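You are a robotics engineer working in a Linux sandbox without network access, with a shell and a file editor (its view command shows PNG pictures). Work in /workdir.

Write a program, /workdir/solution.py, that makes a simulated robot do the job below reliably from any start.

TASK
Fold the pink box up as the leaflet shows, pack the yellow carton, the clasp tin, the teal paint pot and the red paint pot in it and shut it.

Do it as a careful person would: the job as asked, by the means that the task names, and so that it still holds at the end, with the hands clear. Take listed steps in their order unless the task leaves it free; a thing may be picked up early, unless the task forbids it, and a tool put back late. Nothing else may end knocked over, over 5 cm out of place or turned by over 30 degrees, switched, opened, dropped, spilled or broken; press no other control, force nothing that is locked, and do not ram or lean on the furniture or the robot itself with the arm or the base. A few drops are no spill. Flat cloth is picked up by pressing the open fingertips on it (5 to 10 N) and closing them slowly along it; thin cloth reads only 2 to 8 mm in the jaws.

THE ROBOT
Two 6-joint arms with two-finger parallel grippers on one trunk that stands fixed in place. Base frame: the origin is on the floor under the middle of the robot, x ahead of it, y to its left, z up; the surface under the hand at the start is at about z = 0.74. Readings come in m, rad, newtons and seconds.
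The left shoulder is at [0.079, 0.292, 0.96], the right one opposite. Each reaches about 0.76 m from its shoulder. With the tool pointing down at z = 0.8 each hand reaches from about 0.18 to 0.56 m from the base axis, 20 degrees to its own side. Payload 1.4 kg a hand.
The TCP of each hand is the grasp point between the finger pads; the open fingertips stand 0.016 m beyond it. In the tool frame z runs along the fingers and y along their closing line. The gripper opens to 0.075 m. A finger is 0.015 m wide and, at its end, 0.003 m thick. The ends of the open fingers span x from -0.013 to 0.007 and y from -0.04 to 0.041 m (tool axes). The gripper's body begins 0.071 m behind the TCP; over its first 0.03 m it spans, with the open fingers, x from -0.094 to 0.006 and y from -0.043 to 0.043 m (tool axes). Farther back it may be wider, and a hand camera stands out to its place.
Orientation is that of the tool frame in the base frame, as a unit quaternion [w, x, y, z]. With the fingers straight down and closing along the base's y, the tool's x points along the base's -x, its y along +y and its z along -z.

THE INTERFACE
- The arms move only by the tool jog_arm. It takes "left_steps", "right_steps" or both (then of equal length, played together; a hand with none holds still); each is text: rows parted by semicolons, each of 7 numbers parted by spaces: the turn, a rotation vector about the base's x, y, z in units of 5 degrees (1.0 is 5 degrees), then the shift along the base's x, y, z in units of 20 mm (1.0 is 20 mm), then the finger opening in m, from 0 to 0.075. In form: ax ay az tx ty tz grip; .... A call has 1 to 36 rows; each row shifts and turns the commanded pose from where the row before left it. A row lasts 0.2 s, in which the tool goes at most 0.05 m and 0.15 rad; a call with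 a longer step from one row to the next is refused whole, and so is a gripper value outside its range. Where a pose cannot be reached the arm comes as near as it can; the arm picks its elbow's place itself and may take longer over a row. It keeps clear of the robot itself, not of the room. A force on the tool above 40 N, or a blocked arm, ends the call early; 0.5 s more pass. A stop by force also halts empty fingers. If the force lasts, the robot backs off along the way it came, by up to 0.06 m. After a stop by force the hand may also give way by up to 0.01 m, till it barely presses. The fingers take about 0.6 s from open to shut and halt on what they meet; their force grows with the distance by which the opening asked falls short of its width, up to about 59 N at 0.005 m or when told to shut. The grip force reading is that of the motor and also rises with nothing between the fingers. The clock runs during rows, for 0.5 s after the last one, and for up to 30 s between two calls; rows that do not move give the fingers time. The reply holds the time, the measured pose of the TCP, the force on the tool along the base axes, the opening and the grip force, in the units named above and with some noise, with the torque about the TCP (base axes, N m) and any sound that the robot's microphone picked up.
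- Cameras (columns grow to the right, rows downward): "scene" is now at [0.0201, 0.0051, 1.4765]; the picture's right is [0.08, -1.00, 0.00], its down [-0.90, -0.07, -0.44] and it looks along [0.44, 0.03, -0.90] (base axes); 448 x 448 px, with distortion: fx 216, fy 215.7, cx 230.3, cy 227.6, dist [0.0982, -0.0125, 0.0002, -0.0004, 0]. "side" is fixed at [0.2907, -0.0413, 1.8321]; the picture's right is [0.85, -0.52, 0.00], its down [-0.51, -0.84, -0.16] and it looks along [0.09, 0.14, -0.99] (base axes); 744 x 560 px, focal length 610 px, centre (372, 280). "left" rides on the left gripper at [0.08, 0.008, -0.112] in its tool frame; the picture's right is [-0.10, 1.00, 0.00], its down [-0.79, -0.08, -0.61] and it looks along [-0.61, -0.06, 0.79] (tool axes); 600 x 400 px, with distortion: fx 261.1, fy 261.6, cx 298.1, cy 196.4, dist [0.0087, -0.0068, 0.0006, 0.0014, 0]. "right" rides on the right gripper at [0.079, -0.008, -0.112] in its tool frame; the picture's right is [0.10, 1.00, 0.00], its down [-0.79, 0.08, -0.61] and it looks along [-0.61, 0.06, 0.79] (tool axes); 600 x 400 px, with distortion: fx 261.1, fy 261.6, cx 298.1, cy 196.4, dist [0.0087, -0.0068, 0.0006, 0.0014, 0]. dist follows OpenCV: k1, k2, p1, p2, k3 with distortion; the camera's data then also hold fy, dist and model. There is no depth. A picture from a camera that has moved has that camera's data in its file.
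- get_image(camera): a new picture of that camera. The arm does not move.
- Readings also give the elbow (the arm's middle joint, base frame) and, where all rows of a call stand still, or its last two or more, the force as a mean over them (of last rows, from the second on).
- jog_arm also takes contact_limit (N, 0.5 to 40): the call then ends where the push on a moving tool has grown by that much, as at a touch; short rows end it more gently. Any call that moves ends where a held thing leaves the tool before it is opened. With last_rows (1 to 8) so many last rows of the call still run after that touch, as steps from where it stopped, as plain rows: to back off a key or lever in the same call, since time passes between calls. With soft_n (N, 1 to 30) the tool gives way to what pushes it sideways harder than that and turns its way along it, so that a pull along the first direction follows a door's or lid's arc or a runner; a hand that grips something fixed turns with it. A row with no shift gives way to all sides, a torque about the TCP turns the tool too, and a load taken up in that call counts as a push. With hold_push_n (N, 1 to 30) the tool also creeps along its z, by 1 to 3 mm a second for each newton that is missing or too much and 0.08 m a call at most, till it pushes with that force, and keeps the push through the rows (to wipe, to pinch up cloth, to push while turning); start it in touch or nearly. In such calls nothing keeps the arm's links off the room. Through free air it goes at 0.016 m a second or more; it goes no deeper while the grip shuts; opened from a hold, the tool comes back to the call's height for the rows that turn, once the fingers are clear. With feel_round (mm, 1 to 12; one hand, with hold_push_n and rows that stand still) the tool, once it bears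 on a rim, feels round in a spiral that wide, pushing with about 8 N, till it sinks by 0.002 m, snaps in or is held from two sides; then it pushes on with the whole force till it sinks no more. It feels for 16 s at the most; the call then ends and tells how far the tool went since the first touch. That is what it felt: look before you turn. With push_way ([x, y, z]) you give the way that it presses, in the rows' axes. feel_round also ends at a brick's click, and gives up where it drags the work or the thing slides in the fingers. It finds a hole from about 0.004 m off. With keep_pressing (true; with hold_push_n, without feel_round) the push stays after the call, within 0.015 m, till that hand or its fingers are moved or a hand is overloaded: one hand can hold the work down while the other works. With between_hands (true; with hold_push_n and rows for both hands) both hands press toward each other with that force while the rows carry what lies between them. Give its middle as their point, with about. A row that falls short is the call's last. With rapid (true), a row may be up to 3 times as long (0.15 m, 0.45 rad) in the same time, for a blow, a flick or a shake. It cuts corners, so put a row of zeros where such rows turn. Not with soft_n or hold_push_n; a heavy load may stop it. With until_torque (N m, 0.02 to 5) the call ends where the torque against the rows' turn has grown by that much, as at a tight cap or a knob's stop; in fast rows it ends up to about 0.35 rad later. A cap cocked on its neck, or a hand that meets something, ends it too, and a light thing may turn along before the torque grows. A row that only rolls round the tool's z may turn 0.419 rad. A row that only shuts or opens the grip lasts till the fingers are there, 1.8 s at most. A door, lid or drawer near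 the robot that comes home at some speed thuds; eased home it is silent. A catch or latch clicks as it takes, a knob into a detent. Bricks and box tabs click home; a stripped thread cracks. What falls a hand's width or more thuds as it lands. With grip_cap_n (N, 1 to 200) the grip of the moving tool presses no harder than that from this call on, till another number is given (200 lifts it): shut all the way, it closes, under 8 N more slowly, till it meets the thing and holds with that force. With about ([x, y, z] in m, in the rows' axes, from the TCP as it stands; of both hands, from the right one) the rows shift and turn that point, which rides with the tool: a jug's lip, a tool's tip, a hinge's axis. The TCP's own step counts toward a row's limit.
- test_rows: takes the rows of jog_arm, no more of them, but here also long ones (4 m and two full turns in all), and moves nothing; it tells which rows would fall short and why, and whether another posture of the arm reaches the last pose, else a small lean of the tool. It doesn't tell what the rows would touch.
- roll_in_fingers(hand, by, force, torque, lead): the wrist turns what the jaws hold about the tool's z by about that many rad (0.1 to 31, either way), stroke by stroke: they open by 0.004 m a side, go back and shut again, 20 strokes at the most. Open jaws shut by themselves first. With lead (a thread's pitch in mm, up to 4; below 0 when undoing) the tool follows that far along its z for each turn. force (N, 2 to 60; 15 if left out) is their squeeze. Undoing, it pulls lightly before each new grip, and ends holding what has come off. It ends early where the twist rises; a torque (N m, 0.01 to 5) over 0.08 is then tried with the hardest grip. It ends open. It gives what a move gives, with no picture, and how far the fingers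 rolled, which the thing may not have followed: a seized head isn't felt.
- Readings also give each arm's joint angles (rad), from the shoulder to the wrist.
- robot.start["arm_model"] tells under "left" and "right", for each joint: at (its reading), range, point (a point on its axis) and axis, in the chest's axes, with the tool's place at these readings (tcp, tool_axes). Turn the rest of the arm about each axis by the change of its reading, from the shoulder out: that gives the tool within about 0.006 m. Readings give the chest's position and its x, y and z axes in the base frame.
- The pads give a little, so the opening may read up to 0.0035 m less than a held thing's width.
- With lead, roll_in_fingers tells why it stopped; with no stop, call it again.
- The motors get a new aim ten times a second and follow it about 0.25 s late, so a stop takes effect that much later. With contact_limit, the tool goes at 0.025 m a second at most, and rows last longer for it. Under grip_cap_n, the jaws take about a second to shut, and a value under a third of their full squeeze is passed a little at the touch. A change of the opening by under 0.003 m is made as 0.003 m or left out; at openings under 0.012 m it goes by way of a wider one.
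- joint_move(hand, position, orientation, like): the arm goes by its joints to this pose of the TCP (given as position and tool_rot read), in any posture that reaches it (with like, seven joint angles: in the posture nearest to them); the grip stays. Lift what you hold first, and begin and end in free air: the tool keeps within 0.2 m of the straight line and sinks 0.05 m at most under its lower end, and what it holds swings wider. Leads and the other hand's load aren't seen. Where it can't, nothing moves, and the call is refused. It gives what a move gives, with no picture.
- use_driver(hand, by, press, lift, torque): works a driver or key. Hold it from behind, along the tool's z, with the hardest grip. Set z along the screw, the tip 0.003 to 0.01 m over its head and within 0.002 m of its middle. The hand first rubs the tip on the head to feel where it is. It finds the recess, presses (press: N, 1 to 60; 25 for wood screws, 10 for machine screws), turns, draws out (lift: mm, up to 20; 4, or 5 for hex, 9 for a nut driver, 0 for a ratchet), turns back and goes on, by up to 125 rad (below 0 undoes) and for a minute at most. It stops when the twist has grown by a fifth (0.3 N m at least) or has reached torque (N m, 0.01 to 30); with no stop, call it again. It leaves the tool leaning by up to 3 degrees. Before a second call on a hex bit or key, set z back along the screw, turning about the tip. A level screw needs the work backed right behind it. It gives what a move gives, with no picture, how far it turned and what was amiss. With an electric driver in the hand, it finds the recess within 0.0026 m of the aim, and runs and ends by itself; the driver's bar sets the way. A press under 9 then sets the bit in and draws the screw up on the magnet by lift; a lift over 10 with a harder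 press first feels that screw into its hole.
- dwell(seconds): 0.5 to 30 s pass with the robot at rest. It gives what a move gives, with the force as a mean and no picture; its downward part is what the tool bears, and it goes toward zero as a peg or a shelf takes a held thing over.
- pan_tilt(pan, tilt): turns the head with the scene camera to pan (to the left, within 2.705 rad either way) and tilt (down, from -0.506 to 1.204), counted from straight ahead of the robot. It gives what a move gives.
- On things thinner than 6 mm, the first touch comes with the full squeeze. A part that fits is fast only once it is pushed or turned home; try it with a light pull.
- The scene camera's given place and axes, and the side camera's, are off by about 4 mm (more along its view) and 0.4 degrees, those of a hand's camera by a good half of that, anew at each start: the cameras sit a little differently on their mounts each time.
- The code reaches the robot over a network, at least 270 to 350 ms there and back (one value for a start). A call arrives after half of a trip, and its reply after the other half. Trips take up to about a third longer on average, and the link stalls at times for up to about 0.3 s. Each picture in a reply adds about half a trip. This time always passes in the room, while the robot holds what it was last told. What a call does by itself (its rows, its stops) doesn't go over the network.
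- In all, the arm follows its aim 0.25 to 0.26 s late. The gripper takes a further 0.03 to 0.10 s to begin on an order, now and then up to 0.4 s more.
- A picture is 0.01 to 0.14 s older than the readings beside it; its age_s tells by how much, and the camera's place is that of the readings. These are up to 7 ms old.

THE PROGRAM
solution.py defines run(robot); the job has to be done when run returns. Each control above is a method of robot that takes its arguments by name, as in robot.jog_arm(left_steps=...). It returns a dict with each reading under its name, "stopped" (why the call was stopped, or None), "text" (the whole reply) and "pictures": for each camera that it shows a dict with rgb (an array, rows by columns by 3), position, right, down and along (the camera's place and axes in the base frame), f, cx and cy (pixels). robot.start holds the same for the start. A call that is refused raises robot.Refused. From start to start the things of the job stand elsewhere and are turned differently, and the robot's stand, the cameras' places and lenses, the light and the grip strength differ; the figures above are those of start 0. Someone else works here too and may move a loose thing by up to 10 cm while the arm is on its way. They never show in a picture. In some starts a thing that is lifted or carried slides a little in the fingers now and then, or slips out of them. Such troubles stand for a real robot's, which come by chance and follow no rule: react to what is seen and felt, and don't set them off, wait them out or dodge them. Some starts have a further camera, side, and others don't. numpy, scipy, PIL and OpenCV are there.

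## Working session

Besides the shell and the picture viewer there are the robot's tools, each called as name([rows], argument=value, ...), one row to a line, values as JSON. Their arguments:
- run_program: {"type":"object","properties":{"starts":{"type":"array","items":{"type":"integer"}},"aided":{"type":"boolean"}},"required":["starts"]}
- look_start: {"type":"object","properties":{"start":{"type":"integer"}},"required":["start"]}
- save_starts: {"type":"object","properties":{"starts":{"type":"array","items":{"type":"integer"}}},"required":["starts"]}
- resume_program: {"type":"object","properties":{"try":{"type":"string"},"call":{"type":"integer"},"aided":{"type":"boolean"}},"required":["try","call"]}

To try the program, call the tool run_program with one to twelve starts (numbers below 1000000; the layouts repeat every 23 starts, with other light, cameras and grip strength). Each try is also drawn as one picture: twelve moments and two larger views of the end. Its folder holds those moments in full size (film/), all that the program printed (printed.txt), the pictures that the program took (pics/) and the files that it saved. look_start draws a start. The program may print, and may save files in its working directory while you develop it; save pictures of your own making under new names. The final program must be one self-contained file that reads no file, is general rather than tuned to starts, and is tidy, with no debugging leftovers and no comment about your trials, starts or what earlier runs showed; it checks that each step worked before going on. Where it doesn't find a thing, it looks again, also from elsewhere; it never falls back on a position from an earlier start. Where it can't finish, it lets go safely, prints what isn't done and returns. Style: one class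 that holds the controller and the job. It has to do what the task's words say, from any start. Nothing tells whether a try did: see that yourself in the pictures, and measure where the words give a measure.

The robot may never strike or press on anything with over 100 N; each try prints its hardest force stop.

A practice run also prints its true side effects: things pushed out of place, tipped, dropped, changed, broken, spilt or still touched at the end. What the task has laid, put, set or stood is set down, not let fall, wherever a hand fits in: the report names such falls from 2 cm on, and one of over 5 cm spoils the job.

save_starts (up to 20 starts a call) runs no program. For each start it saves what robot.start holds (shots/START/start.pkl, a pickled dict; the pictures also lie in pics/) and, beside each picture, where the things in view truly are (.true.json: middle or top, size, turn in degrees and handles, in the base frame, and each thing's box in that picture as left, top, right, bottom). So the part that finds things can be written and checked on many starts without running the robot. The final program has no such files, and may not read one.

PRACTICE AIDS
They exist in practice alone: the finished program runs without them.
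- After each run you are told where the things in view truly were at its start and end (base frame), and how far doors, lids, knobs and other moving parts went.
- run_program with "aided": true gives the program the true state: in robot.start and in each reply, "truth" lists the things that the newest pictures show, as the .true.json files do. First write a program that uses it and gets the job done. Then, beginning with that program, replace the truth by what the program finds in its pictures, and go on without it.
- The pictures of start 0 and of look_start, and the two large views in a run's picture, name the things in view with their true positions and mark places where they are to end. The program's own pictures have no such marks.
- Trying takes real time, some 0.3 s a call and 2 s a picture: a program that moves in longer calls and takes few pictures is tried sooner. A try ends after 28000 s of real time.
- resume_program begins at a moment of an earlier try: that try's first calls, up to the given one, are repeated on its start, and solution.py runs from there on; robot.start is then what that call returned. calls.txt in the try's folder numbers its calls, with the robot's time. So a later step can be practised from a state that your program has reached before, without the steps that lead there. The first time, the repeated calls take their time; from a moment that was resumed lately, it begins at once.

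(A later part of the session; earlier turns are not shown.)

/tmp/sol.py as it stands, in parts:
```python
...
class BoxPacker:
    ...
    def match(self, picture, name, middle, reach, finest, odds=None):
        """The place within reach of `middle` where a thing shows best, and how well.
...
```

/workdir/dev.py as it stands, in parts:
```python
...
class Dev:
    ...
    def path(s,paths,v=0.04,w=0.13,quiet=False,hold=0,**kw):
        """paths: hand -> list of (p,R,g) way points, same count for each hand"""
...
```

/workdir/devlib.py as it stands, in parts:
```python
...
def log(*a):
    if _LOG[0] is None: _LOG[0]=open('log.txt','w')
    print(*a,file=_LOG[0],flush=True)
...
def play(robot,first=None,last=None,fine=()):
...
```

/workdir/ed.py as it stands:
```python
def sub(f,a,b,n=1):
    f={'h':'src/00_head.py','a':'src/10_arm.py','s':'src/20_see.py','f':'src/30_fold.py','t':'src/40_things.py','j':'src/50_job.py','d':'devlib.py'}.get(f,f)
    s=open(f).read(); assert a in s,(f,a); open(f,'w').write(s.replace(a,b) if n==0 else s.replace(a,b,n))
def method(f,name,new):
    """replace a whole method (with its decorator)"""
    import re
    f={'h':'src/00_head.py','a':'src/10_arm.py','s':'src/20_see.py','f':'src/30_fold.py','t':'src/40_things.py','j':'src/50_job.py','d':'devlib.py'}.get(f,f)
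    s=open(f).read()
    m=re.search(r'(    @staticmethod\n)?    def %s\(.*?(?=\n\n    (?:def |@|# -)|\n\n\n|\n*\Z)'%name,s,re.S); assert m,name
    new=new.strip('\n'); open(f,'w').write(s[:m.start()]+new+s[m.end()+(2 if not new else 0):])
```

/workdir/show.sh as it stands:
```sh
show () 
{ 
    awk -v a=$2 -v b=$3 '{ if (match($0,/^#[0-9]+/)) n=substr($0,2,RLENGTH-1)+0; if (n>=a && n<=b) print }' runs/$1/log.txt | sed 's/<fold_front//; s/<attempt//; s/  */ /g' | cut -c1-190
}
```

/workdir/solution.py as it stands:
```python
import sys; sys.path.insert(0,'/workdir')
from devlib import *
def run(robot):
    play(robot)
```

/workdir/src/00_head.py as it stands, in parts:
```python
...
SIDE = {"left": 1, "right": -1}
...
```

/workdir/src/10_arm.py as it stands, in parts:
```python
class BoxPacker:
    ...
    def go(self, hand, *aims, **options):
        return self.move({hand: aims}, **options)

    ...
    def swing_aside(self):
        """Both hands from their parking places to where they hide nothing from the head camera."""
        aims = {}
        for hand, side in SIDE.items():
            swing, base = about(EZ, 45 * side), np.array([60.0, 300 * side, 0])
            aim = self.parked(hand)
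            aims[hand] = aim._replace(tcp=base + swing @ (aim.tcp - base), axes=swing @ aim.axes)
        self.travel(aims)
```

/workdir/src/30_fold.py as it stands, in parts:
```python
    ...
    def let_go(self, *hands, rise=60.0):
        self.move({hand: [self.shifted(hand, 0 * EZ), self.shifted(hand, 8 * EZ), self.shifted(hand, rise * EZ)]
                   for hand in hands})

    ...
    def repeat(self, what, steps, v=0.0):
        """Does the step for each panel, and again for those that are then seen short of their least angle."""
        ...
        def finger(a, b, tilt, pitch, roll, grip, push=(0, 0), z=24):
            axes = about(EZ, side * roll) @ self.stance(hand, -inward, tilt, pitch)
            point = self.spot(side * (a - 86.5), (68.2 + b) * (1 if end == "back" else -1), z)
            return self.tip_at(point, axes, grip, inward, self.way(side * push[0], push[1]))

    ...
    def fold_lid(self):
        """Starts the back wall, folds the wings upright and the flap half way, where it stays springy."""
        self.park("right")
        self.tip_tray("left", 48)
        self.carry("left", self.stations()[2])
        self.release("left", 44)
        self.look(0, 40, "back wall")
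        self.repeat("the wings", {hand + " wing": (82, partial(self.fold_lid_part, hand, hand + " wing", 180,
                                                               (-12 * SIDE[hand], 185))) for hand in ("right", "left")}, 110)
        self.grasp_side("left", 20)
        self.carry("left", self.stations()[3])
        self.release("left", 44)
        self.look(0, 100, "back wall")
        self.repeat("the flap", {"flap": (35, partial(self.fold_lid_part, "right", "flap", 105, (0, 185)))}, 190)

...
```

View /workdir/v/m.png

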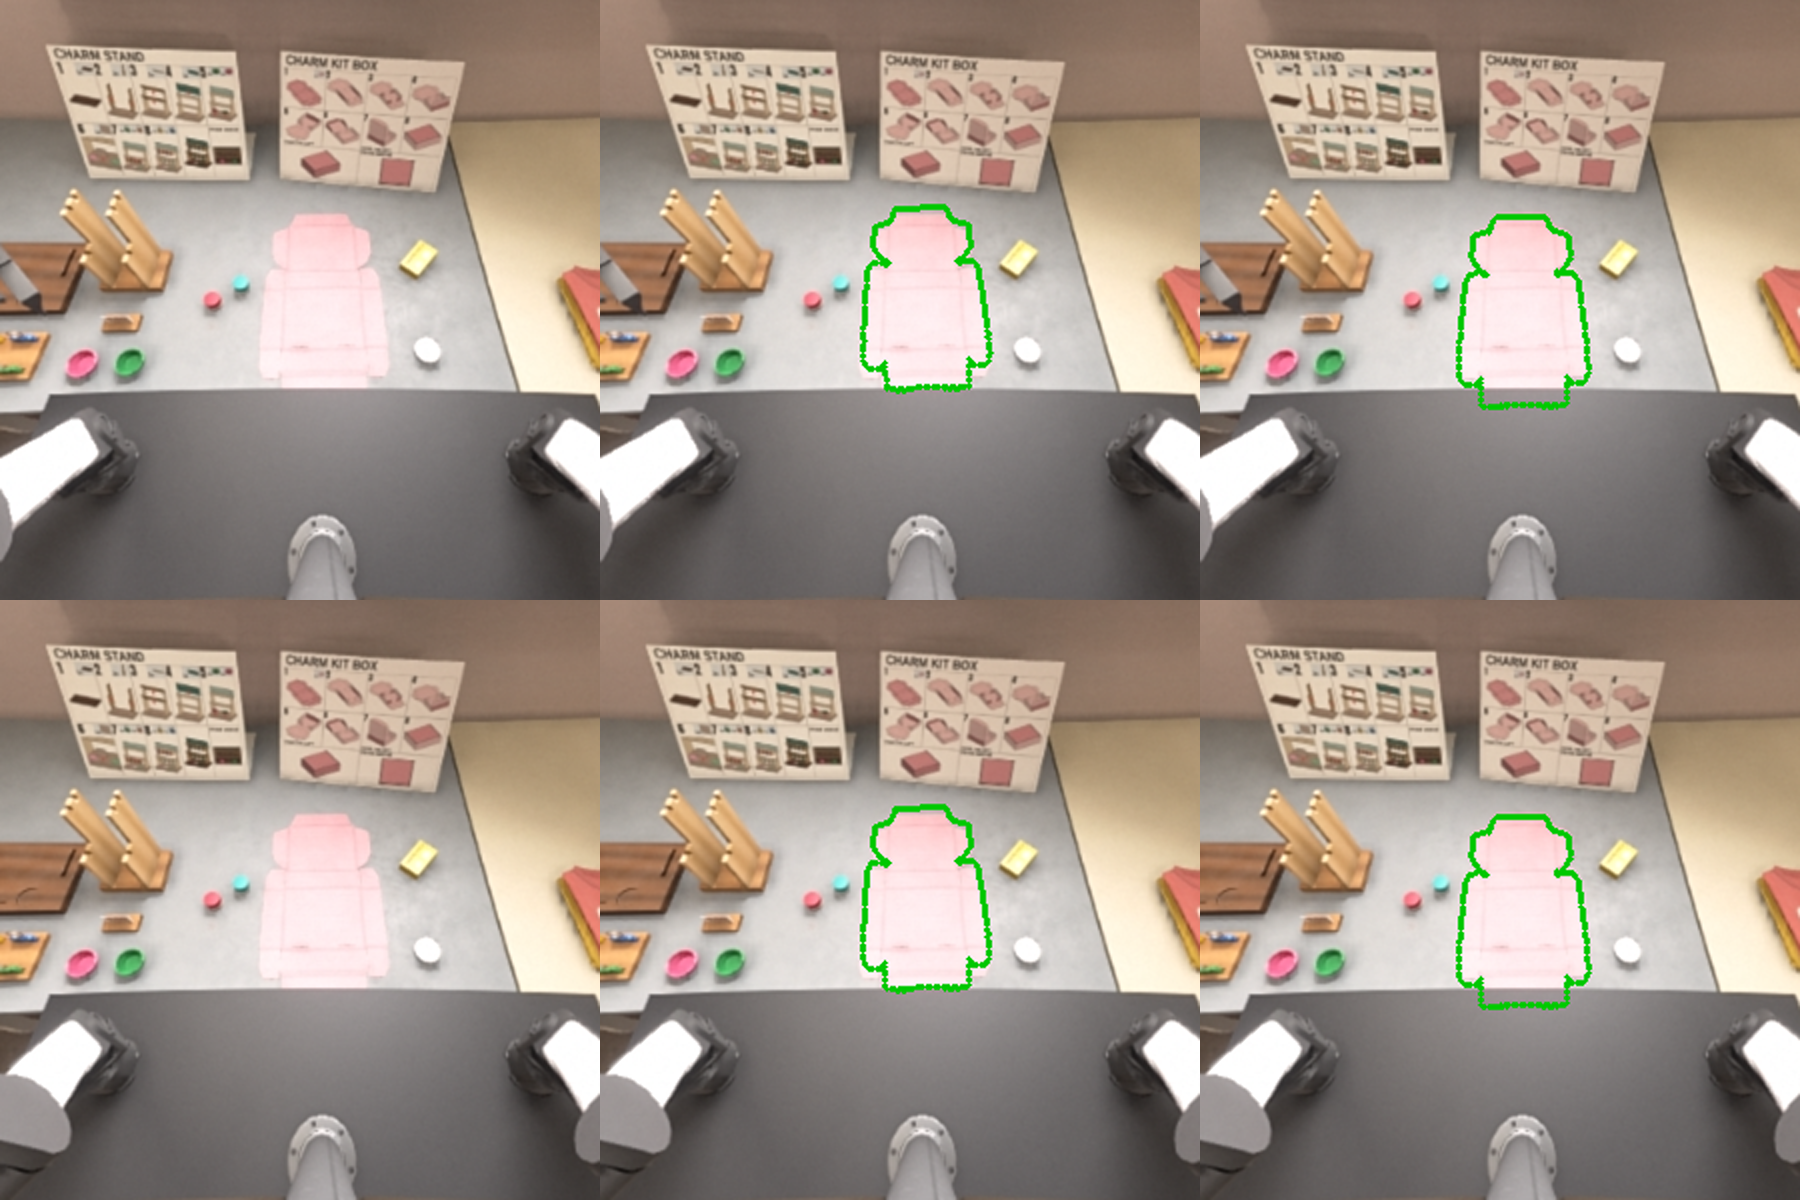

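```bash
cd /workdir && . ./show.sh; show 060_start64 182 228
```

```text
#182 t361 travel<park<grasp_side r tip [ 287.7 -118. 265.2] err [ 1. -0.3 0.2] F [0 1 3] w0 | 374 0 1 y-91 t0
#183 t364 travel<grasp_side l tip [-86. 21. 15.6] err [0.4 1. 1.6] F [-1 -2 2] w44 | 374 0 1 y-91 t0
#184 t365 settle<grasp_side l tip [-86.9 20. 14.4] err [-0.4 0. 0.4] F [-1 0 2] w44 | 374 0 1 y-91 t0
#185 t368 grasp_side l tip [-86.1 19.7 13.5] err [ 0.3 -0.3 -0.5] F [-2 -4 1] w2 LS=90 | 373 2 2 y-91 t0
#186 t371 carry l tip [-72.8 -24.2 13.3] err [-0.7 0.1 -0.7] F [2 5 0] w2 | 398 -2 1 y-45 t0
#187 t375 travel<glance r tip [ 15.4 -35.2 136.4] err [-0.2 -0.4 0.9] F [-2 -7 -1] w0 | 398 -2 1 y-45 t0
 LOOK #188 share 0.82 [400.2 0.6 -44.7] err [2.2 2.6 0.3] 
#189 t381 travel<roll_front r tip [ 22.1 -179.4 12.5] err [ 0.1 -0.5 0.5] F [-1 1 2] w0 | 398 -2 2 y-45 t0
#190 t383 roll_front l tip [-88.2 22.1 67.8] err [-2. -0.7 -1.2] F [ 1 1 -2] w2 LS=74 | 394 1 32 y-45 t16
#191 t384 roll_front r tip [ 23.2 -164.6 8.6] err [1.1 0.4 0.6] F [ 1 -3 0] w0 FW=2 | 396 5 31 y-44 t16
#192 t387 roll_front r tip [ 25.7 -153.5 32.8] err [ 3.5 -0.5 0. ] F [ 0 -2 -4] w0 l tip [-91.3 25.5 11.3] err [-4.9 2.6 -2.7] F [-5 1 15] w2 LS=90 FW=16 WT=11 IW=10 | 397 3 1 y-45 t0
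#193 t388 roll_front r tip [ 26.2 -143.9 47.8] err [ 2.6 -1.8 -0.7] F [ 1 -2 -4] w0 LFE=81 FW=24 WT=13 IW=12 | 398 3 1 y-45 t0
#194 t390 roll_front r tip [ 27.1 -133. 58.9] err [ 0.8 -3. -1.9] F [ 1 -3 -2] w8 LFE=86 FW=33 WT=19 | 398 3 1 y-45 t0
#195 t391 roll_front r tip [ 28.7 -115.9 68.1] err [-0.7 0.4 0.7] F [-1 -6 2] w21 LFE=88 FW=54 WT=15 IW=8 | 399 3 1 y-44 t0
#196 t392 roll_front r tip [ 31.1 -99.1 70.7] err [-1.8 1.9 2.2] F [ 0 -5 2] w34 RFE=84 FW=71 WT=14 | 399 3 1 y-44 t0
#197 t393 roll_front r tip [ 34.7 -83.3 71.5] err [-1.1 1.2 1.9] F [-1 -5 1] w34 RFE=88 FW=83 IW=6 | 399 3 1 y-44 t0
#198 t395 roll_front r tip [ 37. -68.7 70.3] err [-0.9 0.2 1. ] F [-1 -6 1] w38 LFE=90 RFE=93 FW=91 WT=16 IW=9 | 399 3 1 y-44 t0
#199 t396 roll_front r tip [ 37. -54.9 57.7] err [-1. 0.3 1.2] F [ 0 -7 4] w44 RFE=97 WT=39 IW=14 | 400 3 1 y-44 t0
#200 t398 roll_front r tip [ 36.9 -49.6 41.4] err [-1. 3.2 2.8] F [ 0 -5 5] w51 RS=84 RFE=98 WT=65 | 400 3 1 y-44 t0
#201 t399 roll_front r tip [ 37.6 -48.8 27. ] err [-0.3 5.1 1.9] F [-1 -3 5] w41 RS=90 RFE=93 WT=98 | 400 3 1 y-44 t0
#202 t401 roll_front r tip [ 38.3 -51.5 15.2] err [0.3 5.1 0.7] F [-1 -4 7] w30 RFE=91 IW=45 | 400 3 1 y-44 t0
#203 t402 roll_front r tip [ 38.8 -53. 7. ] err [0.8 3.8 1. ] F [-2 -5 7] w27 IW=57 | 400 3 1 y-44 t0
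#204 t403 roll_front r tip [ 38.6 -52.5 7.8] err [0.6 4.3 1.8] F [2 3 3] w27 | 400 3 1 y-44 t0
 >> #205 stopped in row 1 (right hand): the held thing left the tool; the commanded pose is now the measured one
#206 t406 move l tip [-89.6 25.7 11.2] err [-3.2 2.7 -2.8] F [-4 1 13] w2 r tip [ 39.6 -56.3 10.2] err [1.5 3.5 0.2] F [-1 -5 -1] w20 LS=91 RS=88 FW=88 WT=76 IW=89 | 401 3 2 y-43 t1
#206 t406 latch r tip [ 39.6 -56.3 10.2] err [1.5 3.5 0.2] F [-1 -5 -1] w20 | 401 3 2 y-43 t1
#207 t407 latch r tip [ 37.4 -63.4 17.9] err [-0.6 1.5 -2.1] F [ 0 2 -4] w16 WT=74 IW=95 | 398 3 4 y-45 t2
#208 t409 latch r tip [ 36.1 -63.6 18.5] err [-1.6 -2.5 -1.5] F [-1 -5 -4] w14 IW=98 | 398 3 5 y-45 t2
#209 t411 latch r tip [ 36.7 -65.4 5.9] err [-1.1 -4.2 -4.1] F [ 0 -1 18] w15 | 398 3 1 y-45 t0
#210 t412 latch r tip [ 36.3 -63.7 7.4] err [-1.5 -2.6 -1.6] F [-1 -5 0] w14 IW=100 | 398 3 1 y-45 t0
#211 t414 latch r tip [ 37.3 -64.3 19.1] err [-0.7 0.6 -0.9] F [ 0 1 -4] w16 IW=93 | 397 2 4 y-45 t2
#212 t415 latch r tip [ 36.6 -64.1 19.4] err [-1.1 -3. -0.6] F [ 0 -6 -2] w15 IW=97 | 397 2 5 y-45 t2
#213 t416 latch r tip [ 36.7 -67.3 5.5] err [-1.1 -6.1 -4.6] F [ 0 -1 22] w14 FW=90 WT=71 IW=102 | 397 2 1 y-45 t0
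#214 t418 latch r tip [ 36.8 -63.8 8.5] err [-1. -2.7 -0.6] F [ 0 -3 0] w14 | 397 2 1 y-45 t0
#215 t419 latch r tip [ 37. -64.9 18.9] err [-1. 0.1 -1.1] F [ 0 5 -4] w14 FW=89 WT=74 IW=97 | 397 2 4 y-45 t2
#216 t421 latch r tip [ 37. -64.6 18.9] err [-0.7 -3.4 -1.1] F [ 0 -6 0] w14 WT=73 IW=100 | 397 2 5 y-45 t2
#217 t423 latch r tip [ 37.1 -67.4 3.6] err [-0.6 -6.1 -6.4] F [ 0 -1 20] w14 WT=70 IW=104 | 397 2 1 y-46 t0
#218 t424 latch r tip [ 37.6 -65.1 6.5] err [-0.3 -3.9 -2.5] F [1 3 1] w12 FW=90 IW=108 | 397 2 3 y-45 t1
#219 t426 latch r tip [ 38.5 -62.5 11.6] err [ 0.5 3.3 -0.4] F [ 1 6 -2] w56 RFE=89 FW=85 WT=65 IW=74 | 397 2 1 y-45 t0
#220 t427 latch r tip [ 38.2 -68.3 62.1] err [ 0.3 -2.2 0.1] F [ 0 0 -3] w56 RS=85 LFE=88 RFE=84 FW=52 WT=54 IW=60 | 397 2 1 y-45 t0
#221 t431 travel<press<latch r tip [ 29.8 -69.4 58.9] err [-0.1 -1.4 0.9] F [1 2 0] w0 | 397 2 1 y-45 t0
#222 t432 settle<press<latch r tip [ 30.2 -68.8 58.5] err [ 0.2 -0.8 0.5] F [0 1 0] w0 | 397 2 1 y-45 t0
#223 t434 press<latch r tip [ 31.4 -66.3 43.6] err [ 1.3 1.6 -4.4] F [-1 -3 17] w0 RS=90 RFE=88 FW=54 IW=68 | 397 2 1 y-45 t0
#224 t435 let_go<latch r tip [ 29.6 -69.9 62.1] err [-0.3 -1.8 -0.9] F [ 0 1 -2] w0 RS=86 RFE=84 FW=52 IW=60 | 397 2 1 y-45 t0
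 >> #225 right hand out of reach, approached as far as the arm can: row 4 (row 4: the arm would meet the other arm; short by 0.026 m and 0.0 rad)
#225 t437 travel<press<latch STOP r tip [-30.1 -68.9 83.4] err [-0.1 -0.9 25.4] F [0 3 1] w0 | 397 2 1 y-45 t0
 TROUBLE #225 Stuck('an arm was stopped on its way') ['attempt', 'fold_front', 'latch', 'press', 'travel']
#226 t438 release<withdraw l tip [-90.1 25.2 11.4] err [0. 0. 0.] F [-1 1 14] w2 | 397 2 1 y-45 t0
#227 t439 release<withdraw l tip [-92.2 27.3 6.3] err [-2.1 1.9 -5.1] F [0 1 2] w22 LS=84 LFE=83 | 397 2 1 y-45 t0
 >> #228 left hand out of reach, approached as far as the arm can: row 1 (row 1: the arm would meet the other arm; short by 0.036 m and 0.0 rad)
#228 t440 release<withdraw STOP l tip [-92.3 27.2 6.2] err [ -2.2 1.8 -40.2] F [1 0 1] w22 | 397 2 1 y-45 t0
```

```bash
cd /workdir && . ./show.sh; show 060_start50 289 340 | sed 's/fold_lid_part<repeat<fold_lid/P/; s/<fold_lid_part<repeat//'
```

```text
#290 t577 travel<park<fold_lid_part r tip [269.7 -98.5 265.9] err [ 0.5 -0. 1. ] F [0 1 3] w0 | 357 -8 1 y-90 t0
#291 t581 travel r tip [121.5 182.8 31.4] err [-0.5 -0.3 1. ] F [0 0 2] w70 l tip [ 11.8 171.3 54.9] err [-0.1 -0.3 0. ] F [0 0 3] w0 | 357 -8 1 y-90 t0
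#292 t582 P r tip [ 85. 183.4 32.5] err [0. 0.4 2.1] F [ 1 -3 1] w70 | 357 -8 1 y-90 t0
#293 t586 P l tip [ 9.9 180.4 -3.2] err [-2. -4.4 -5.5] F [-1 -2 23] w0 BW=15 RW=15 | 363 -5 20 y-92 t15
#294 t587 P r tip [ 89.6 184.3 32.8] err [ 5.1 1.2 -2.5] F [ 5 2 -4] w48 RW=37 | 363 -5 20 y-92 t15
#295 t588 settle r tip [ 85.9 184.2 36.5] err [1.7 1.1 1. ] F [ 6 6 -3] w48 RW=44 | 363 -5 20 y-92 t15
#296 t590 P r tip [ 71.4 183.8 38.9] err [-2.1 0.8 1.9] F [ 6 -5 0] w26 RW=97 | 363 -5 20 y-92 t15
#297 t592 P r tip [ 46.4 182. 14.3] err [ 1.1 -0.9 -1.3] F [ 2 -2 10] w26 RW=172 | 363 -5 21 y-92 t15
#298 t595 P r tip [ 47.1 179.8 11.2] err [ 1.7 -3.1 -4.4] F [ 4 -2 17] w25 | 363 -5 21 y-92 t15
#299 t598 P r tip [ 78. 181.7 40.5] err [-3.1 -1.2 1.7] F [-1 1 -2] w26 RW=100 | 363 -5 20 y-92 t15
#300 t600 P l tip [ 11.7 176. 42.9] err [-0.4 0.1 -3.1] F [ 3 6 -3] w0 | 360 -5 5 y-92 t3
#301 t601 let_go l tip [ 11.4 176. 103.1] err [-0.5 0.2 -2.8] F [-1 -1 -2] w0 r tip [ 77.7 182.3 99.8] err [-3.3 -0.6 1.1] F [ 0 -1 -3] w26 | 360 -5 1 y-92 t0
#302 t605 travel<park<fold_lid_part l tip [-291.1 -96.7 263.9] err [-0.3 0.8 -1.1] F [1 2 2] w0 r tip [269.4 -98.8 264.9] err [ 0.2 -0.3 -0. ] F [0 0 2] w26 | 360 -5 1 y-92 t0
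#303 t609 travel l tip [-122.8 182.9 30.5] err [-0.7 -0.1 0.1] F [-1 0 2] w70 r tip [-11.1 171.9 56.3] err [0.9 0.3 1.5] F [0 1 3] w0 | 360 -5 1 y-92 t0
#304 t610 settle r tip [-12.8 171.9 54.5] err [-0.7 0.4 -0.3] F [-2 2 0] w0 | 360 -5 1 y-92 t0
#305 t612 P l tip [-85.7 183. 29.6] err [-0.7 0. -0.8] F [-2 -5 2] w70 | 360 -5 1 y-92 t0
#306 t615 P r tip [-10.1 178. -4.2] err [ 1.9 -6.6 -6.4] F [ 3 -4 25] w0 LW=9 | 363 -5 20 y-92 t15
#307 t617 P l tip [-89.9 184.4 30. ] err [-5.3 1.3 -5.2] F [-4 7 -7] w48 LW=23 | 363 -5 20 y-92 t15
#308 t618 settle l tip [-87.9 183.9 33.1] err [-3.5 0.7 -2.2] F [-6 6 -4] w48 LW=29 | 364 -5 20 y-92 t15
#309 t619 settle l tip [-83. 183.7 37.6] err [1. 0.6 2. ] F [-5 4 -4] w48 LW=40 | 364 -5 20 y-92 t15
#310 t620 P l tip [-67.8 182.3 40.2] err [ 5.5 -0.6 3. ] F [-6 -6 1] w26 LW=93 | 364 -5 20 y-92 t15
#311 t622 settle l tip [-68.8 182.7 40.4] err [ 4.5 -0.2 3.2] F [-3 -3 -1] w26 | 364 -5 20 y-92 t15
#312 t622 settle l tip [-70.5 182.6 40. ] err [ 2.9 -0.4 2.9] F [-2 6 0] w26 LW=90 | 364 -5 20 y-92 t15
#313 t624 settle l tip [-71.8 182.8 39. ] err [ 1.6 -0.1 2. ] F [-4 -5 3] w26 LW=88 | 364 -5 20 y-92 t15
#314 t626 P l tip [-68.1 181.1 6.4] err [-21.6 -1.8 -8.3] F [-17 -10 26] w26 LW=57 | 364 -5 20 y-92 t15
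#315 t629 P l tip [-70. 179. 1.] err [-23.4 -3.9 -13.6] F [-14 -4 30] w25 | 364 -5 20 y-92 t15
#316 t631 P l tip [-86.7 179. 31.9] err [-5.1 -3.8 -6.3] F [ 1 5 -2] w26 | 364 -5 20 y-92 t15
#317 t634 P r tip [-11.6 176. 43.5] err [ 0.4 0.2 -2.4] F [-3 5 -2] w0 LW=52 | 360 -5 1 y-92 t0
#318 t635 let_go l tip [-85.3 181.8 94.8] err [-3.8 -1.1 -3.6] F [ 0 -1 -3] w26 r tip [-11.7 175.3 103.3] err [ 0.3 -0.4 -2.6] F [ 0 0 -2] w0 | 361 -8 2 y-94 t0
#319 t639 travel<park<look l tip [-291.8 -97.6 263.6] err [-0.9 -0. -1.4] F [1 0 0] w26 | 361 -8 1 y-94 t0
#320 t641 travel<glance<look r tip [ -6.5 62.8 159.4] err [0.9 0.8 1. ] F [ 6 -7 -2] w0 | 361 -8 1 y-94 t0
 LOOK #321 share 0.97 [359.3 -11.5 -93.5] err [-1.7 -3.5 0.5] RW 102/99 LW 53/52
#322 t646 travel<park<fold_lid_part r tip [274.4 -86.9 265.7] err [0.2 0.5 0.8] F [-1 1 3] w0 | 361 -8 1 y-94 t0
#323 t650 travel l tip [-122.4 183.2 30. ] err [-0.4 0.1 -0.4] F [0 0 2] w70 r tip [-11.7 172.3 56.2] err [0.4 0.7 1.3] F [1 0 3] w0 | 361 -8 3 y-94 t1
#324 t651 settle r tip [-11.5 171.7 54. ] err [ 0.4 0.1 -0.8] F [ 4 -3 1] w0 | 361 -8 3 y-94 t1
#325 t652 P l tip [-85. 182.9 29.6] err [ 0.1 -0.1 -0.8] F [-1 -4 2] w70 | 361 -8 1 y-94 t0
#326 t655 P r tip [ -8.7 178.8 -3.6] err [ 3.2 -5.8 -5.7] F [ 3 -5 25] w0 | 364 -8 21 y-94 t16
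#327 t657 P l tip [-76.4 186.2 41.9] err [7.3 3. 5.9] F [ 1 4 -4] w48 LW=65 | 364 -8 21 y-94 t16
#328 t658 settle l tip [-79.8 185.4 40.8] err [4. 2.4 5.1] F [ 0 -1 -2] w48 LW=61 | 364 -8 21 y-94 t16
#329 t659 settle l tip [-81.7 183.2 38. ] err [2.3 0.2 2.4] F [ 1 4 -2] w48 LW=54 | 364 -8 21 y-94 t16
#330 t661 P l tip [-77.3 180. 33.5] err [-3.4 -2.9 -3.2] F [-5 -5 2] w26 LW=78 | 364 -8 21 y-94 t16
#331 t662 settle l tip [-75.4 180.8 33.4] err [-1.7 -2.1 -3.4] F [-2 1 1] w26 LW=84 | 364 -8 21 y-94 t16
#332 t663 settle l tip [-74.5 180.9 33.9] err [-0.8 -2. -2.9] F [-5 1 1] w26 | 364 -8 21 y-94 t16
#333 t665 P l tip [-66.4 183.5 11.4] err [-20.2 0.4 -3.7] F [-19 -9 31] w28 LW=112 | 364 -8 21 y-94 t16
#334 t668 P l tip [-67.8 181. 4.7] err [-21.5 -1.9 -10.2] F [-16 -7 32] w28 | 365 -9 21 y-94 t16
#335 t671 P l tip [-87. 181.6 32.1] err [-5.3 -1.4 -6.2] F [ 0 0 -1] w26 LW=64 | 365 -9 21 y-94 t16
#336 t673 P r tip [-11.5 176.3 45. ] err [ 0.5 0.5 -0.9] F [-2 4 -2] w0 | 362 -8 3 y-94 t1
#337 t675 let_go l tip [-86.2 184.3 93.4] err [-4.5 1.2 -5. ] F [ 1 2 -3] w26 r tip [-11.5 175.6 103.4] err [ 0.5 -0.1 -2.4] F [ 1 -1 -2] w0 BW=17 | 364 -10 1 y-95 t0
#338 t678 travel<park<look l tip [-284.8 -121.5 263.6] err [-0.2 -0.2 -1.4] F [0 0 0] w26 | 364 -10 1 y-95 t0
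#339 t681 travel<glance<look r tip [ -5.5 62.3 159.6] err [-1. 0.8 1.2] F [ 5 -5 -2] w0 | 364 -10 1 y-95 t0
 LOOK #340 share 0.98 [361.8 -13.6 -95.1] err [-2.2 -3.6 -0.1] RW 101/99 LW 64/63
```

```bash
cd /workdir && python - <<'EOF'
import glob,re
for f in sorted(glob.glob('runs/060_*/log.txt')):
    L=open(f).read().split('\n'); st={}; out=[]; on=False
    for l in L:
        for k,v in re.findall(r'\b(FW|WT|IW|LFE|RFE)=(-?\d+)',l): st[k]=int(v)
        if 'MARK fold_front' in l or 'TROUBLE' in l and on: break
        if on and '>>' in l: out.append('CLICK%d'%l.count('click') if 'click' in l else '(%s)'%l[10:24]); continue
        if re.match(r'#\d+ t\d+ (latch|press<latch)',l):
            on=True; m=re.search(r'tip \[ *(\S+) +(\S+) +([-\d.]+) *\] err \[ *(\S+) +(\S+) +([-\d.]+) *\] F \[ *(\S+) +(\S+) +([-\d]+)\] w(\d+)',l)
            out.append('%s%d/%d/%d v%.0f z%.0f w%s'%('P' if 'press' in l else '',st['FW'],st['WT'],st['IW'],float(m[2]),float(m[3]),m[10]))
    print(f[5:16],' | '.join(out))
EOF
```

```text
060_start47 88/70/107 v-54 z10 w20 | 88/70/107 v-63 z20 w16 | 90/70/110 v-62 z21 w9 | CLICK2 | 90/83/97 v-64 z5 w10 | 90/83/97 v-61 z7 w9 | 90/83/97 v-66 z11 w56 | 90/83/97 v-67 z61 w56
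060_start50 91/70/104 v-52 z11 w20 | 91/70/104 v-61 z19 w16 | 91/70/104 v-59 z21 w12 | CLICK2 | 91/82/98 v-63 z2 w9 | 91/82/98 v-61 z5 w9 | 91/82/98 v-64 z11 w56 | 91/82/98 v-67 z62 w56
060_start51 89/90/72 v-56 z15 w21 | 89/81/86 v-61 z21 w17 | 89/81/86 v-61 z23 w17 | 89/78/90 v-63 z10 w17 | 89/78/90 v-61 z13 w17 | 89/78/90 v-62 z21 w17 | 89/70/110 v-64 z22 w9 | 89/70/110 v-67 z10 w9 | 89/70/110 v-65 z13 w9 | 89/70/107 v-66 z24 w16 | 89/69/111 v-65 z25 w9 | CLICK2 | 90/80/101 v-71 z14 w9 | 90/80/101 v-66 z22 w9 | 90/80/101 v-66 z16 w55 | 90/80/101 v-68 z66 w55
060_start56 89/82/84 v-58 z9 w20 | ( stopped in ro) | 89/75/95 v-66 z17 w16 | 89/75/95 v-65 z18 w16 | 89/75/95 v-66 z4 w16 | 89/75/95 v-65 z7 w16 | 89/73/97 v-66 z16 w16 | 89/71/104 v-67 z18 w13 | 90/76/104 v-69 z1 w10 | 90/76/104 v-68 z6 w9 | 90/78/101 v-66 z20 w16 | CLICK2 | 90/80/101 v-68 z21 w9 | 90/80/101 v-74 z9 w9 | 90/80/101 v-69 z15 w9 | 90/80/101 v-66 z11 w56 | 90/80/101 v-65 z61 w56
060_start57 91/90/71 v-54 z12 w21 | ( stopped in ro) | 89/71/97 v-63 z20 w16 | 90/71/110 v-64 z20 w9 | CLICK2 | 90/84/97 v-67 z5 w9 | 90/84/97 v-65 z7 w9 | 90/84/97 v-65 z12 w56 | 90/84/97 v-68 z61 w56
060_start60 
060_start61 91/70/107 v-53 z10 w20 | 91/70/107 v-63 z19 w16 | 91/70/107 v-60 z20 w10 | CLICK2 | 91/83/98 v-62 z3 w10 | 91/83/98 v-61 z5 w9 | 91/83/98 v-63 z10 w56 | 91/83/98 v-66 z60 w56
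060_start62 88/83/82 v-53 z10 w20 | ( stopped in ro) | 88/77/92 v-62 z19 w16 | 88/77/92 v-62 z20 w15 | 88/77/93 v-62 z7 w16 | 88/77/93 v-60 z9 w16 | 88/72/96 v-61 z20 w16 | 88/72/101 v-62 z20 w13 | 88/72/104 v-64 z3 w13 | 88/72/108 v-63 z7 w9 | 88/76/103 v-66 z20 w16 | 88/78/103 v-63 z21 w9 | CLICK2 | 90/81/100 v-70 z12 w9 | 90/81/100 v-64 z18 w9 | 90/81/98 v-68 z11 w56 | 90/81/98 v-69 z60 w56
060_start63 91/70/106 v-55 z10 w20 | 91/70/106 v-64 z19 w16 | 91/70/111 v-62 z21 w9 | CLICK2 | 91/84/97 v-65 z5 w10 | 91/84/97 v-62 z8 w9 | 91/84/97 v-65 z12 w56 | 91/84/97 v-66 z63 w56
060_start64 88/76/89 v-56 z10 w20 | 88/74/95 v-63 z18 w16 | 88/74/98 v-64 z18 w14 | 88/74/98 v-65 z6 w15 | 88/74/100 v-64 z7 w14 | 88/74/93 v-64 z19 w16 | 88/74/97 v-64 z19 w15 | 90/71/102 v-67 z6 w14 | 90/71/102 v-64 z8 w14 | 89/74/97 v-65 z19 w14 | 89/73/100 v-65 z19 w14 | 89/70/104 v-67 z4 w14 | 90/70/108 v-65 z6 w12 | 85/65/74 v-62 z12 w56 | 52/54/60 v-68 z62 w56 | P54/54/68 v-66 z44 w0 | ( right hand ou)
060_start65 89/81/85 v-53 z10 w19 | ( stopped in ro) | 89/74/94 v-63 z21 w17 | 89/74/97 v-62 z21 w13 | 89/72/101 v-62 z6 w14 | 89/72/101 v-61 z8 w14 | 89/70/96 v-62 z20 w17 | 89/70/104 v-62 z21 w12 | 89/70/106 v-63 z3 w12 | 89/70/110 v-64 z5 w9 | 89/70/105 v-65 z19 w16 | 89/70/111 v-64 z20 w9 | CLICK2 | 89/81/100 v-65 z5 w9 | 89/81/100 v-64 z7 w9 | 89/81/100 v-66 z12 w56 | 89/81/100 v-67 z61 w56
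060_start67 
```

```bash
cd /workdir && grep -h "MARK fold_ears" runs/060_start{64,56,62,65,51}/log.txt | cut -c1-40; python - <<'EOF'
from ed import *
method('f','latch','''
    def latch(self, hand):
        """Pinches the foot of the inner wall over the floor; then slides down the wall, which drags the tabs into their slots."""
        finger, self.clicks = partial(self.at_front, hand), 0
        self.go(hand, finger(-50, 9, 0, 20, (2, 0)), speed=40)
        for squeeze, force in (10, 24), (12, 28), (14, 30), (14, 32):
            self.go(hand, finger(-61, 9, 0), speed=40, grip_cap_n=50)
            self.go(hand, finger(-58, 9, 0, 15), grip_cap_n=200)
            self.go(hand, finger(-58, 20, 0, 15), speed=40)
            self.go(hand, finger(-61, 20, 0), grip_cap_n=squeeze)
            self.go(hand, finger(-61, 18, 0, 0, (0, -force / 2)), finger(-61, 10, 0, 0, (0, -force)), speed=10)
            self.go(hand, finger(-61, 9, 0))
            if self.clicks >= 2:
                break
        self.go(hand, finger(-38, 12, 0, 56), grip_cap_n=200)
        self.go(hand, finger(-38, 62, 0, 56))
        self.let_go(hand)
''')
open('solution.py','w').write('''import sys; sys.path.insert(0,'/workdir')
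from devlib import *
def run(robot):
    play(robot,'fold_front','fold_front')
''')
EOF
cat > lat.py <<'EOF'
import glob,re,sys
for f in sorted(sum((glob.glob('runs/%s*/log.txt'%a) for a in sys.argv[1:]),[])):
    L=open(f).read().split('\n'); st=dict(FW=0,WT=0,IW=0); out=[]; on=False
    for l in L:
        for k,v in re.findall(r'\b(FW|WT|IW|LFE|RFE)=(-?\d+)',l): st[k]=int(v)
        if 'MARK fold_front' in l or 'TROUBLE' in l and on: break
        if on and '>>' in l: out.append('CLICK%d'%l.count('click') if 'click' in l else '(%s)'%l[10:24]); continue
        if re.match(r'#\d+ t\d+ (latch|press<latch)',l):
            on=True; m=re.search(r'tip \[ *(\S+) +(\S+) +([-\d.]+) *\] err \[ *(\S+) +(\S+) +([-\d.]+) *\] F \[ *(\S+) +(\S+) +([-\d]+)\] w(\d+)',l)
            out.append('%s%d/%d/%d v%.0f z%.0f w%s'%('P' if 'press' in l else '',st['FW'],st['WT'],st['IW'],float(m[2]),float(m[3]),m[10]))
    print(f[5:16],' | '.join(out))
EOF
```

```text
== MARK fold_ears call 181 t357 LS=76 RS
== MARK fold_ears call 187 t358 LS=68 RS
== MARK fold_ears call 263 t490 LS=76 RS
== MARK fold_ears call 184 t368 LS=78 RS
== MARK fold_ears call 233 t428 LS=77 RS
```

resume_program(try="060_start64", call=181, aided=true)

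```text
start 64: the program ran to its end; ended at 429 s after 41 calls; force stops 0; side effects: kit box left side is still touched; picture: runs/061_start64/film.png
truly, at the start (base frame, m): pink box middle [0.414, -0.018, 0.741], turned -88.0 degrees; yellow carton middle [0.413, -0.213, 0.753], turned -147.0 degrees; pink box inside top [0.415, -0.018, 0.743], turned -88.0 degrees; clasp tin middle [0.691, -0.198, 0.751], turned -95.0 degrees; teal paint pot middle [0.573, 0.161, 0.756], turned 174.0 degrees; red paint pot middle [0.39, 0.242, 0.756], turned -135.0 degrees; pink box left front ear middle [0.314, 0.088, 0.741], turned to -0.0 degrees (shut 90.0, open 0.0); pink box right front ear middle [0.32, -0.13, 0.741], turned to -0.0 degrees (shut 90.0, open 0.0); pink box right side middle [0.417, -0.127, 0.741], turned to 0.0 degrees (shut 90.0, open 0.0); pink box left side middle [0.411, 0.091, 0.741], turned to 0.0 degrees (shut 90.0, open 0.0); pink box front wall middle [0.319, -0.021, 0.741], turned to -0.0 degrees (shut 90.0, open 0.0); pink box wall top middle [0.294, -0.022, 0.741], turned to -0.0 degrees (shut 90.0, open 0.0); pink box inner wall middle [0.268, -0.023, 0.741], turned to -0.0 degrees (shut 90.0, open 0.0); pink box right back ear middle [0.511, -0.124, 0.741], turned to 0.0 degrees (shut 90.0, open 0.0); pink box left back ear middle [0.504, 0.093, 0.741], turned to 0.0 degrees (shut 90.0, open 0.0); pink box back wall middle [0.508, -0.016, 0.741], turned to -0.0 degrees (shut 90.0, open 0.0)
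truly, at the end (base frame, m): pink box middle [0.399, 0.001, 0.742], turned -45.0 degrees; yellow carton middle [0.343, -0.38, 0.753], turned -179.0 degrees; pink box inside top [0.4, 0.003, 0.743], turned -45.0 degrees; clasp tin middle [0.691, -0.198, 0.751], turned -95.0 degrees; teal paint pot middle [0.522, 0.287, 0.756], turned -172.0 degrees; red paint pot middle [0.39, 0.242, 0.756], turned -135.0 degrees; pink box left side middle [0.337, 0.062, 0.764], turned to 91.3 degrees (shut 90.0, open 0.0); pink box left back ear middle [0.406, 0.096, 0.763], turned to 80.8 degrees (shut 90.0, open 0.0); pink box left front ear middle [0.31, -0.007, 0.764], turned to 89.6 degrees (shut 90.0, open 0.0); pink box wall top middle [0.35, -0.047, 0.788], turned to 81.1 degrees (shut 90.0, open 0.0); pink box right front ear middle [0.392, -0.088, 0.765], turned to 89.6 degrees (shut 90.0, open 0.0); pink box back wall middle [0.465, 0.068, 0.742], turned to 0.7 degrees (shut 90.0, open 0.0); pink box inner wall middle [0.353, -0.044, 0.766], turned to 97.9 degrees (shut 90.0, open 0.0); pink box front wall middle [0.348, -0.049, 0.765], turned to 89.4 degrees (shut 90.0, open 0.0); pink box right side middle [0.46, -0.06, 0.765], turned to 88.9 degrees (shut 90.0, open 0.0); pink box right back ear middle [0.493, 0.009, 0.765], turned to 82.6 degrees (shut 90.0, open 0.0)
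truly, parts that move: pink box left front ear turns from 90 (shut) to 0 (open) degrees: -0 at the start, -20.6 to 150.1 on the way, 89.6 at the end; pink box right front ear turns from 90 (shut) to 0 (open) degrees: -0 at the start, -32.5 to 150.9 on the way, 89.6 at the end; pink box right side turns from 90 (shut) to 0 (open) degrees: 0 at the start, 0 to 147.9 on the way, 88.9 at the end; pink box left side turns from 90 (shut) to 0 (open) degrees: 0 at the start, 0 to 143.4 on the way, 91.3 at the end; pink box front wall turns from 90 (shut) to 0 (open) degrees: -0 at the start, -0 to 90.7 on the way, 89.4 at the end; pink box wall top turns from 90 (shut) to 0 (open) degrees: -0 at the start, -0 to 98.3 on the way, 81.1 at the end; pink box inner wall turns from 90 (shut) to 0 (open) degrees: -0 at the start, -0 to 110.4 on the way, 97.9 at the end; pink box right back ear turns from 90 (shut) to 0 (open) degrees: 0 at the start, -32.4 to 154.3 on the way, 82.6 at the end
fold_front#222 t428
```

```bash
cd /workdir && python lat.py 061; python - <<'EOF'
open('solution.py','w').write('''import sys; sys.path.insert(0,'/workdir')
from devlib import *
def run(robot):
    play(robot,'fold_lid','fold_lid',fine=('fold_lid_part',))
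''')
from ed import *
sub('f','''        self.repeat("the wings", {hand + " wing": (82, partial(self.fold_lid_part, hand, hand + " wing", 180,
                                                               (-12 * SIDE[hand], 185))) for hand in ("right", "left")}, 110)
''','''        for hand, side in SIDE.items():
            self.repeat("a wing", {hand + " wing": (82, partial(self.fold_lid_part, hand, hand + " wing", 180, (12 * side, 185)))}, 110)
'''.replace('(12 * side','(-12 * side'))
EOF
```

```text
061_start64 89/80/87 v-57 z9 w19 | 89/70/110 v-62 z9 w8 | 89/70/105 v-63 z9 w14 | 89/70/105 v-64 z20 w14 | 89/72/101 v-62 z20 w13 | 89/70/104 v-64 z6 w13 | 89/70/104 v-62 z8 w13 | 89/70/110 v-63 z8 w8 | 89/72/101 v-62 z8 w15 | 89/72/101 v-63 z18 w15 | 89/72/104 v-63 z19 w12 | CLICK2 | 89/82/99 v-67 z2 w9 | 90/82/99 v-64 z7 w9 | 90/82/99 v-64 z12 w56 | 90/82/99 v-66 z62 w56
```

resume_program(try="060_start50", call=277, aided=true)

```text
start 50: the program ran to its end; ended at 763 s after 131 calls; force stops 0; side effects: none; picture: runs/062_start50/film.png
truly, at the start (base frame, m): pink box middle [0.548, 0.127, 0.741], turned 77.0 degrees; yellow carton middle [0.392, -0.309, 0.753], turned 87.0 degrees; pink box inside top [0.546, 0.127, 0.743], turned 77.0 degrees; clasp tin middle [0.321, -0.142, 0.751], turned -121.0 degrees; teal paint pot middle [0.286, 0.299, 0.756], turned 28.0 degrees; red paint pot middle [0.439, -0.088, 0.756], turned 172.0 degrees; pink box lid flap middle [0.287, 0.186, 0.741], turned to 0.0 degrees (shut 90.0, open 0.0); pink box lid middle [0.369, 0.167, 0.741], turned to 0.0 degrees (shut 90.0, open 0.0); pink box left lid wing middle [0.345, 0.071, 0.741], turned to 0.0 degrees (shut 90.0, open 0.0); pink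 box right lid wing middle [0.388, 0.264, 0.741], turned to 0.0 degrees (shut 90.0, open 0.0); pink box back wall middle [0.456, 0.148, 0.741], turned to -0.0 degrees (shut 90.0, open 0.0); pink box left back ear middle [0.433, 0.041, 0.741], turned to 0.0 degrees (shut 90.0, open 0.0); pink box right back ear middle [0.48, 0.254, 0.741], turned to 0.0 degrees (shut 90.0, open 0.0); pink box left side middle [0.524, 0.02, 0.741], turned to 0.0 degrees (shut 90.0, open 0.0); green clay dish middle [0.29, 0.426, 0.751], turned -90.0 degrees; stepped side panel middle [0.5, 0.432, 0.854], turned -90.0 degrees
truly, at the end (base frame, m): pink box middle [0.4, 0.053, 0.741], turned -179.0 degrees; yellow carton middle [0.345, -0.388, 0.753], turned 0.0 degrees; pink box inside top [0.4, 0.051, 0.743], turned -179.0 degrees; clasp tin middle [0.332, -0.292, 0.751], turned -151.0 degrees; teal paint pot middle [0.286, 0.299, 0.756], turned 28.0 degrees; red paint pot middle [0.449, 0.318, 0.756], turned -142.0 degrees; pink box lid flap middle [0.403, -0.198, 0.802], turned to 53.5 degrees (shut 90.0, open 0.0); pink box lid middle [0.402, -0.127, 0.769], turned to -0.4 degrees (shut 90.0, open 0.0); pink box left lid wing middle [0.482, -0.125, 0.786], turned to 96.9 degrees (shut 90.0, open 0.0); pink box right lid wing middle [0.322, -0.126, 0.786], turned to 96.6 degrees (shut 90.0, open 0.0); pink box back wall middle [0.401, -0.041, 0.747], turned to 14.6 degrees (shut 90.0, open 0.0); pink box left back ear middle [0.462, -0.018, 0.764], turned to 82.1 degrees (shut 90.0, open 0.0); pink box right back ear middle [0.339, -0.019, 0.764], turned to 82.2 degrees (shut 90.0, open 0.0); pink box left side middle [0.487, 0.054, 0.764], turned to 89.9 degrees (shut 90.0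, open 0.0); pink box right side middle [0.313, 0.052, 0.764], turned to 88.7 degrees (shut 90.0, open 0.0); pink box wall top middle [0.4, 0.121, 0.787], turned to 81.8 degrees (shut 90.0, open 0.0)
truly, parts that move: pink box lid flap turns from 90 (shut) to 0 (open) degrees: 0 at the start, 0 to 107.4 on the way, 53.5 at the end; pink box lid turns from 90 (shut) to 0 (open) degrees: 0 at the start, -0.7 to 2.9 on the way, -0.4 at the end; pink box left lid wing turns from 90 (shut) to 0 (open) degrees: 0 at the start, -0.2 to 172 on the way, 96.9 at the end; pink box right lid wing turns from 90 (shut) to 0 (open) degrees: 0 at the start, -0.1 to 172 on the way, 96.6 at the end; pink box back wall turns from 90 (shut) to 0 (open) degrees: -0 at the start, -0.1 to 49 on the way, 14.6 at the end; pink box left back ear turns from 90 (shut) to 0 (open) degrees: 0 at the start, -31 to 155.6 on the way, 82.1 at the end; pink box right back ear turns from 90 (shut) to 0 (open) degrees: 0 at the start, -31.1 to 155.8 on the way, 82.2 at the end; pink box left side turns from 90 (shut) to 0 (open) degrees: 0 at the start, -0.1 to 147.5 on the way, 89.9 at the end
fold_lid#408 t763
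```

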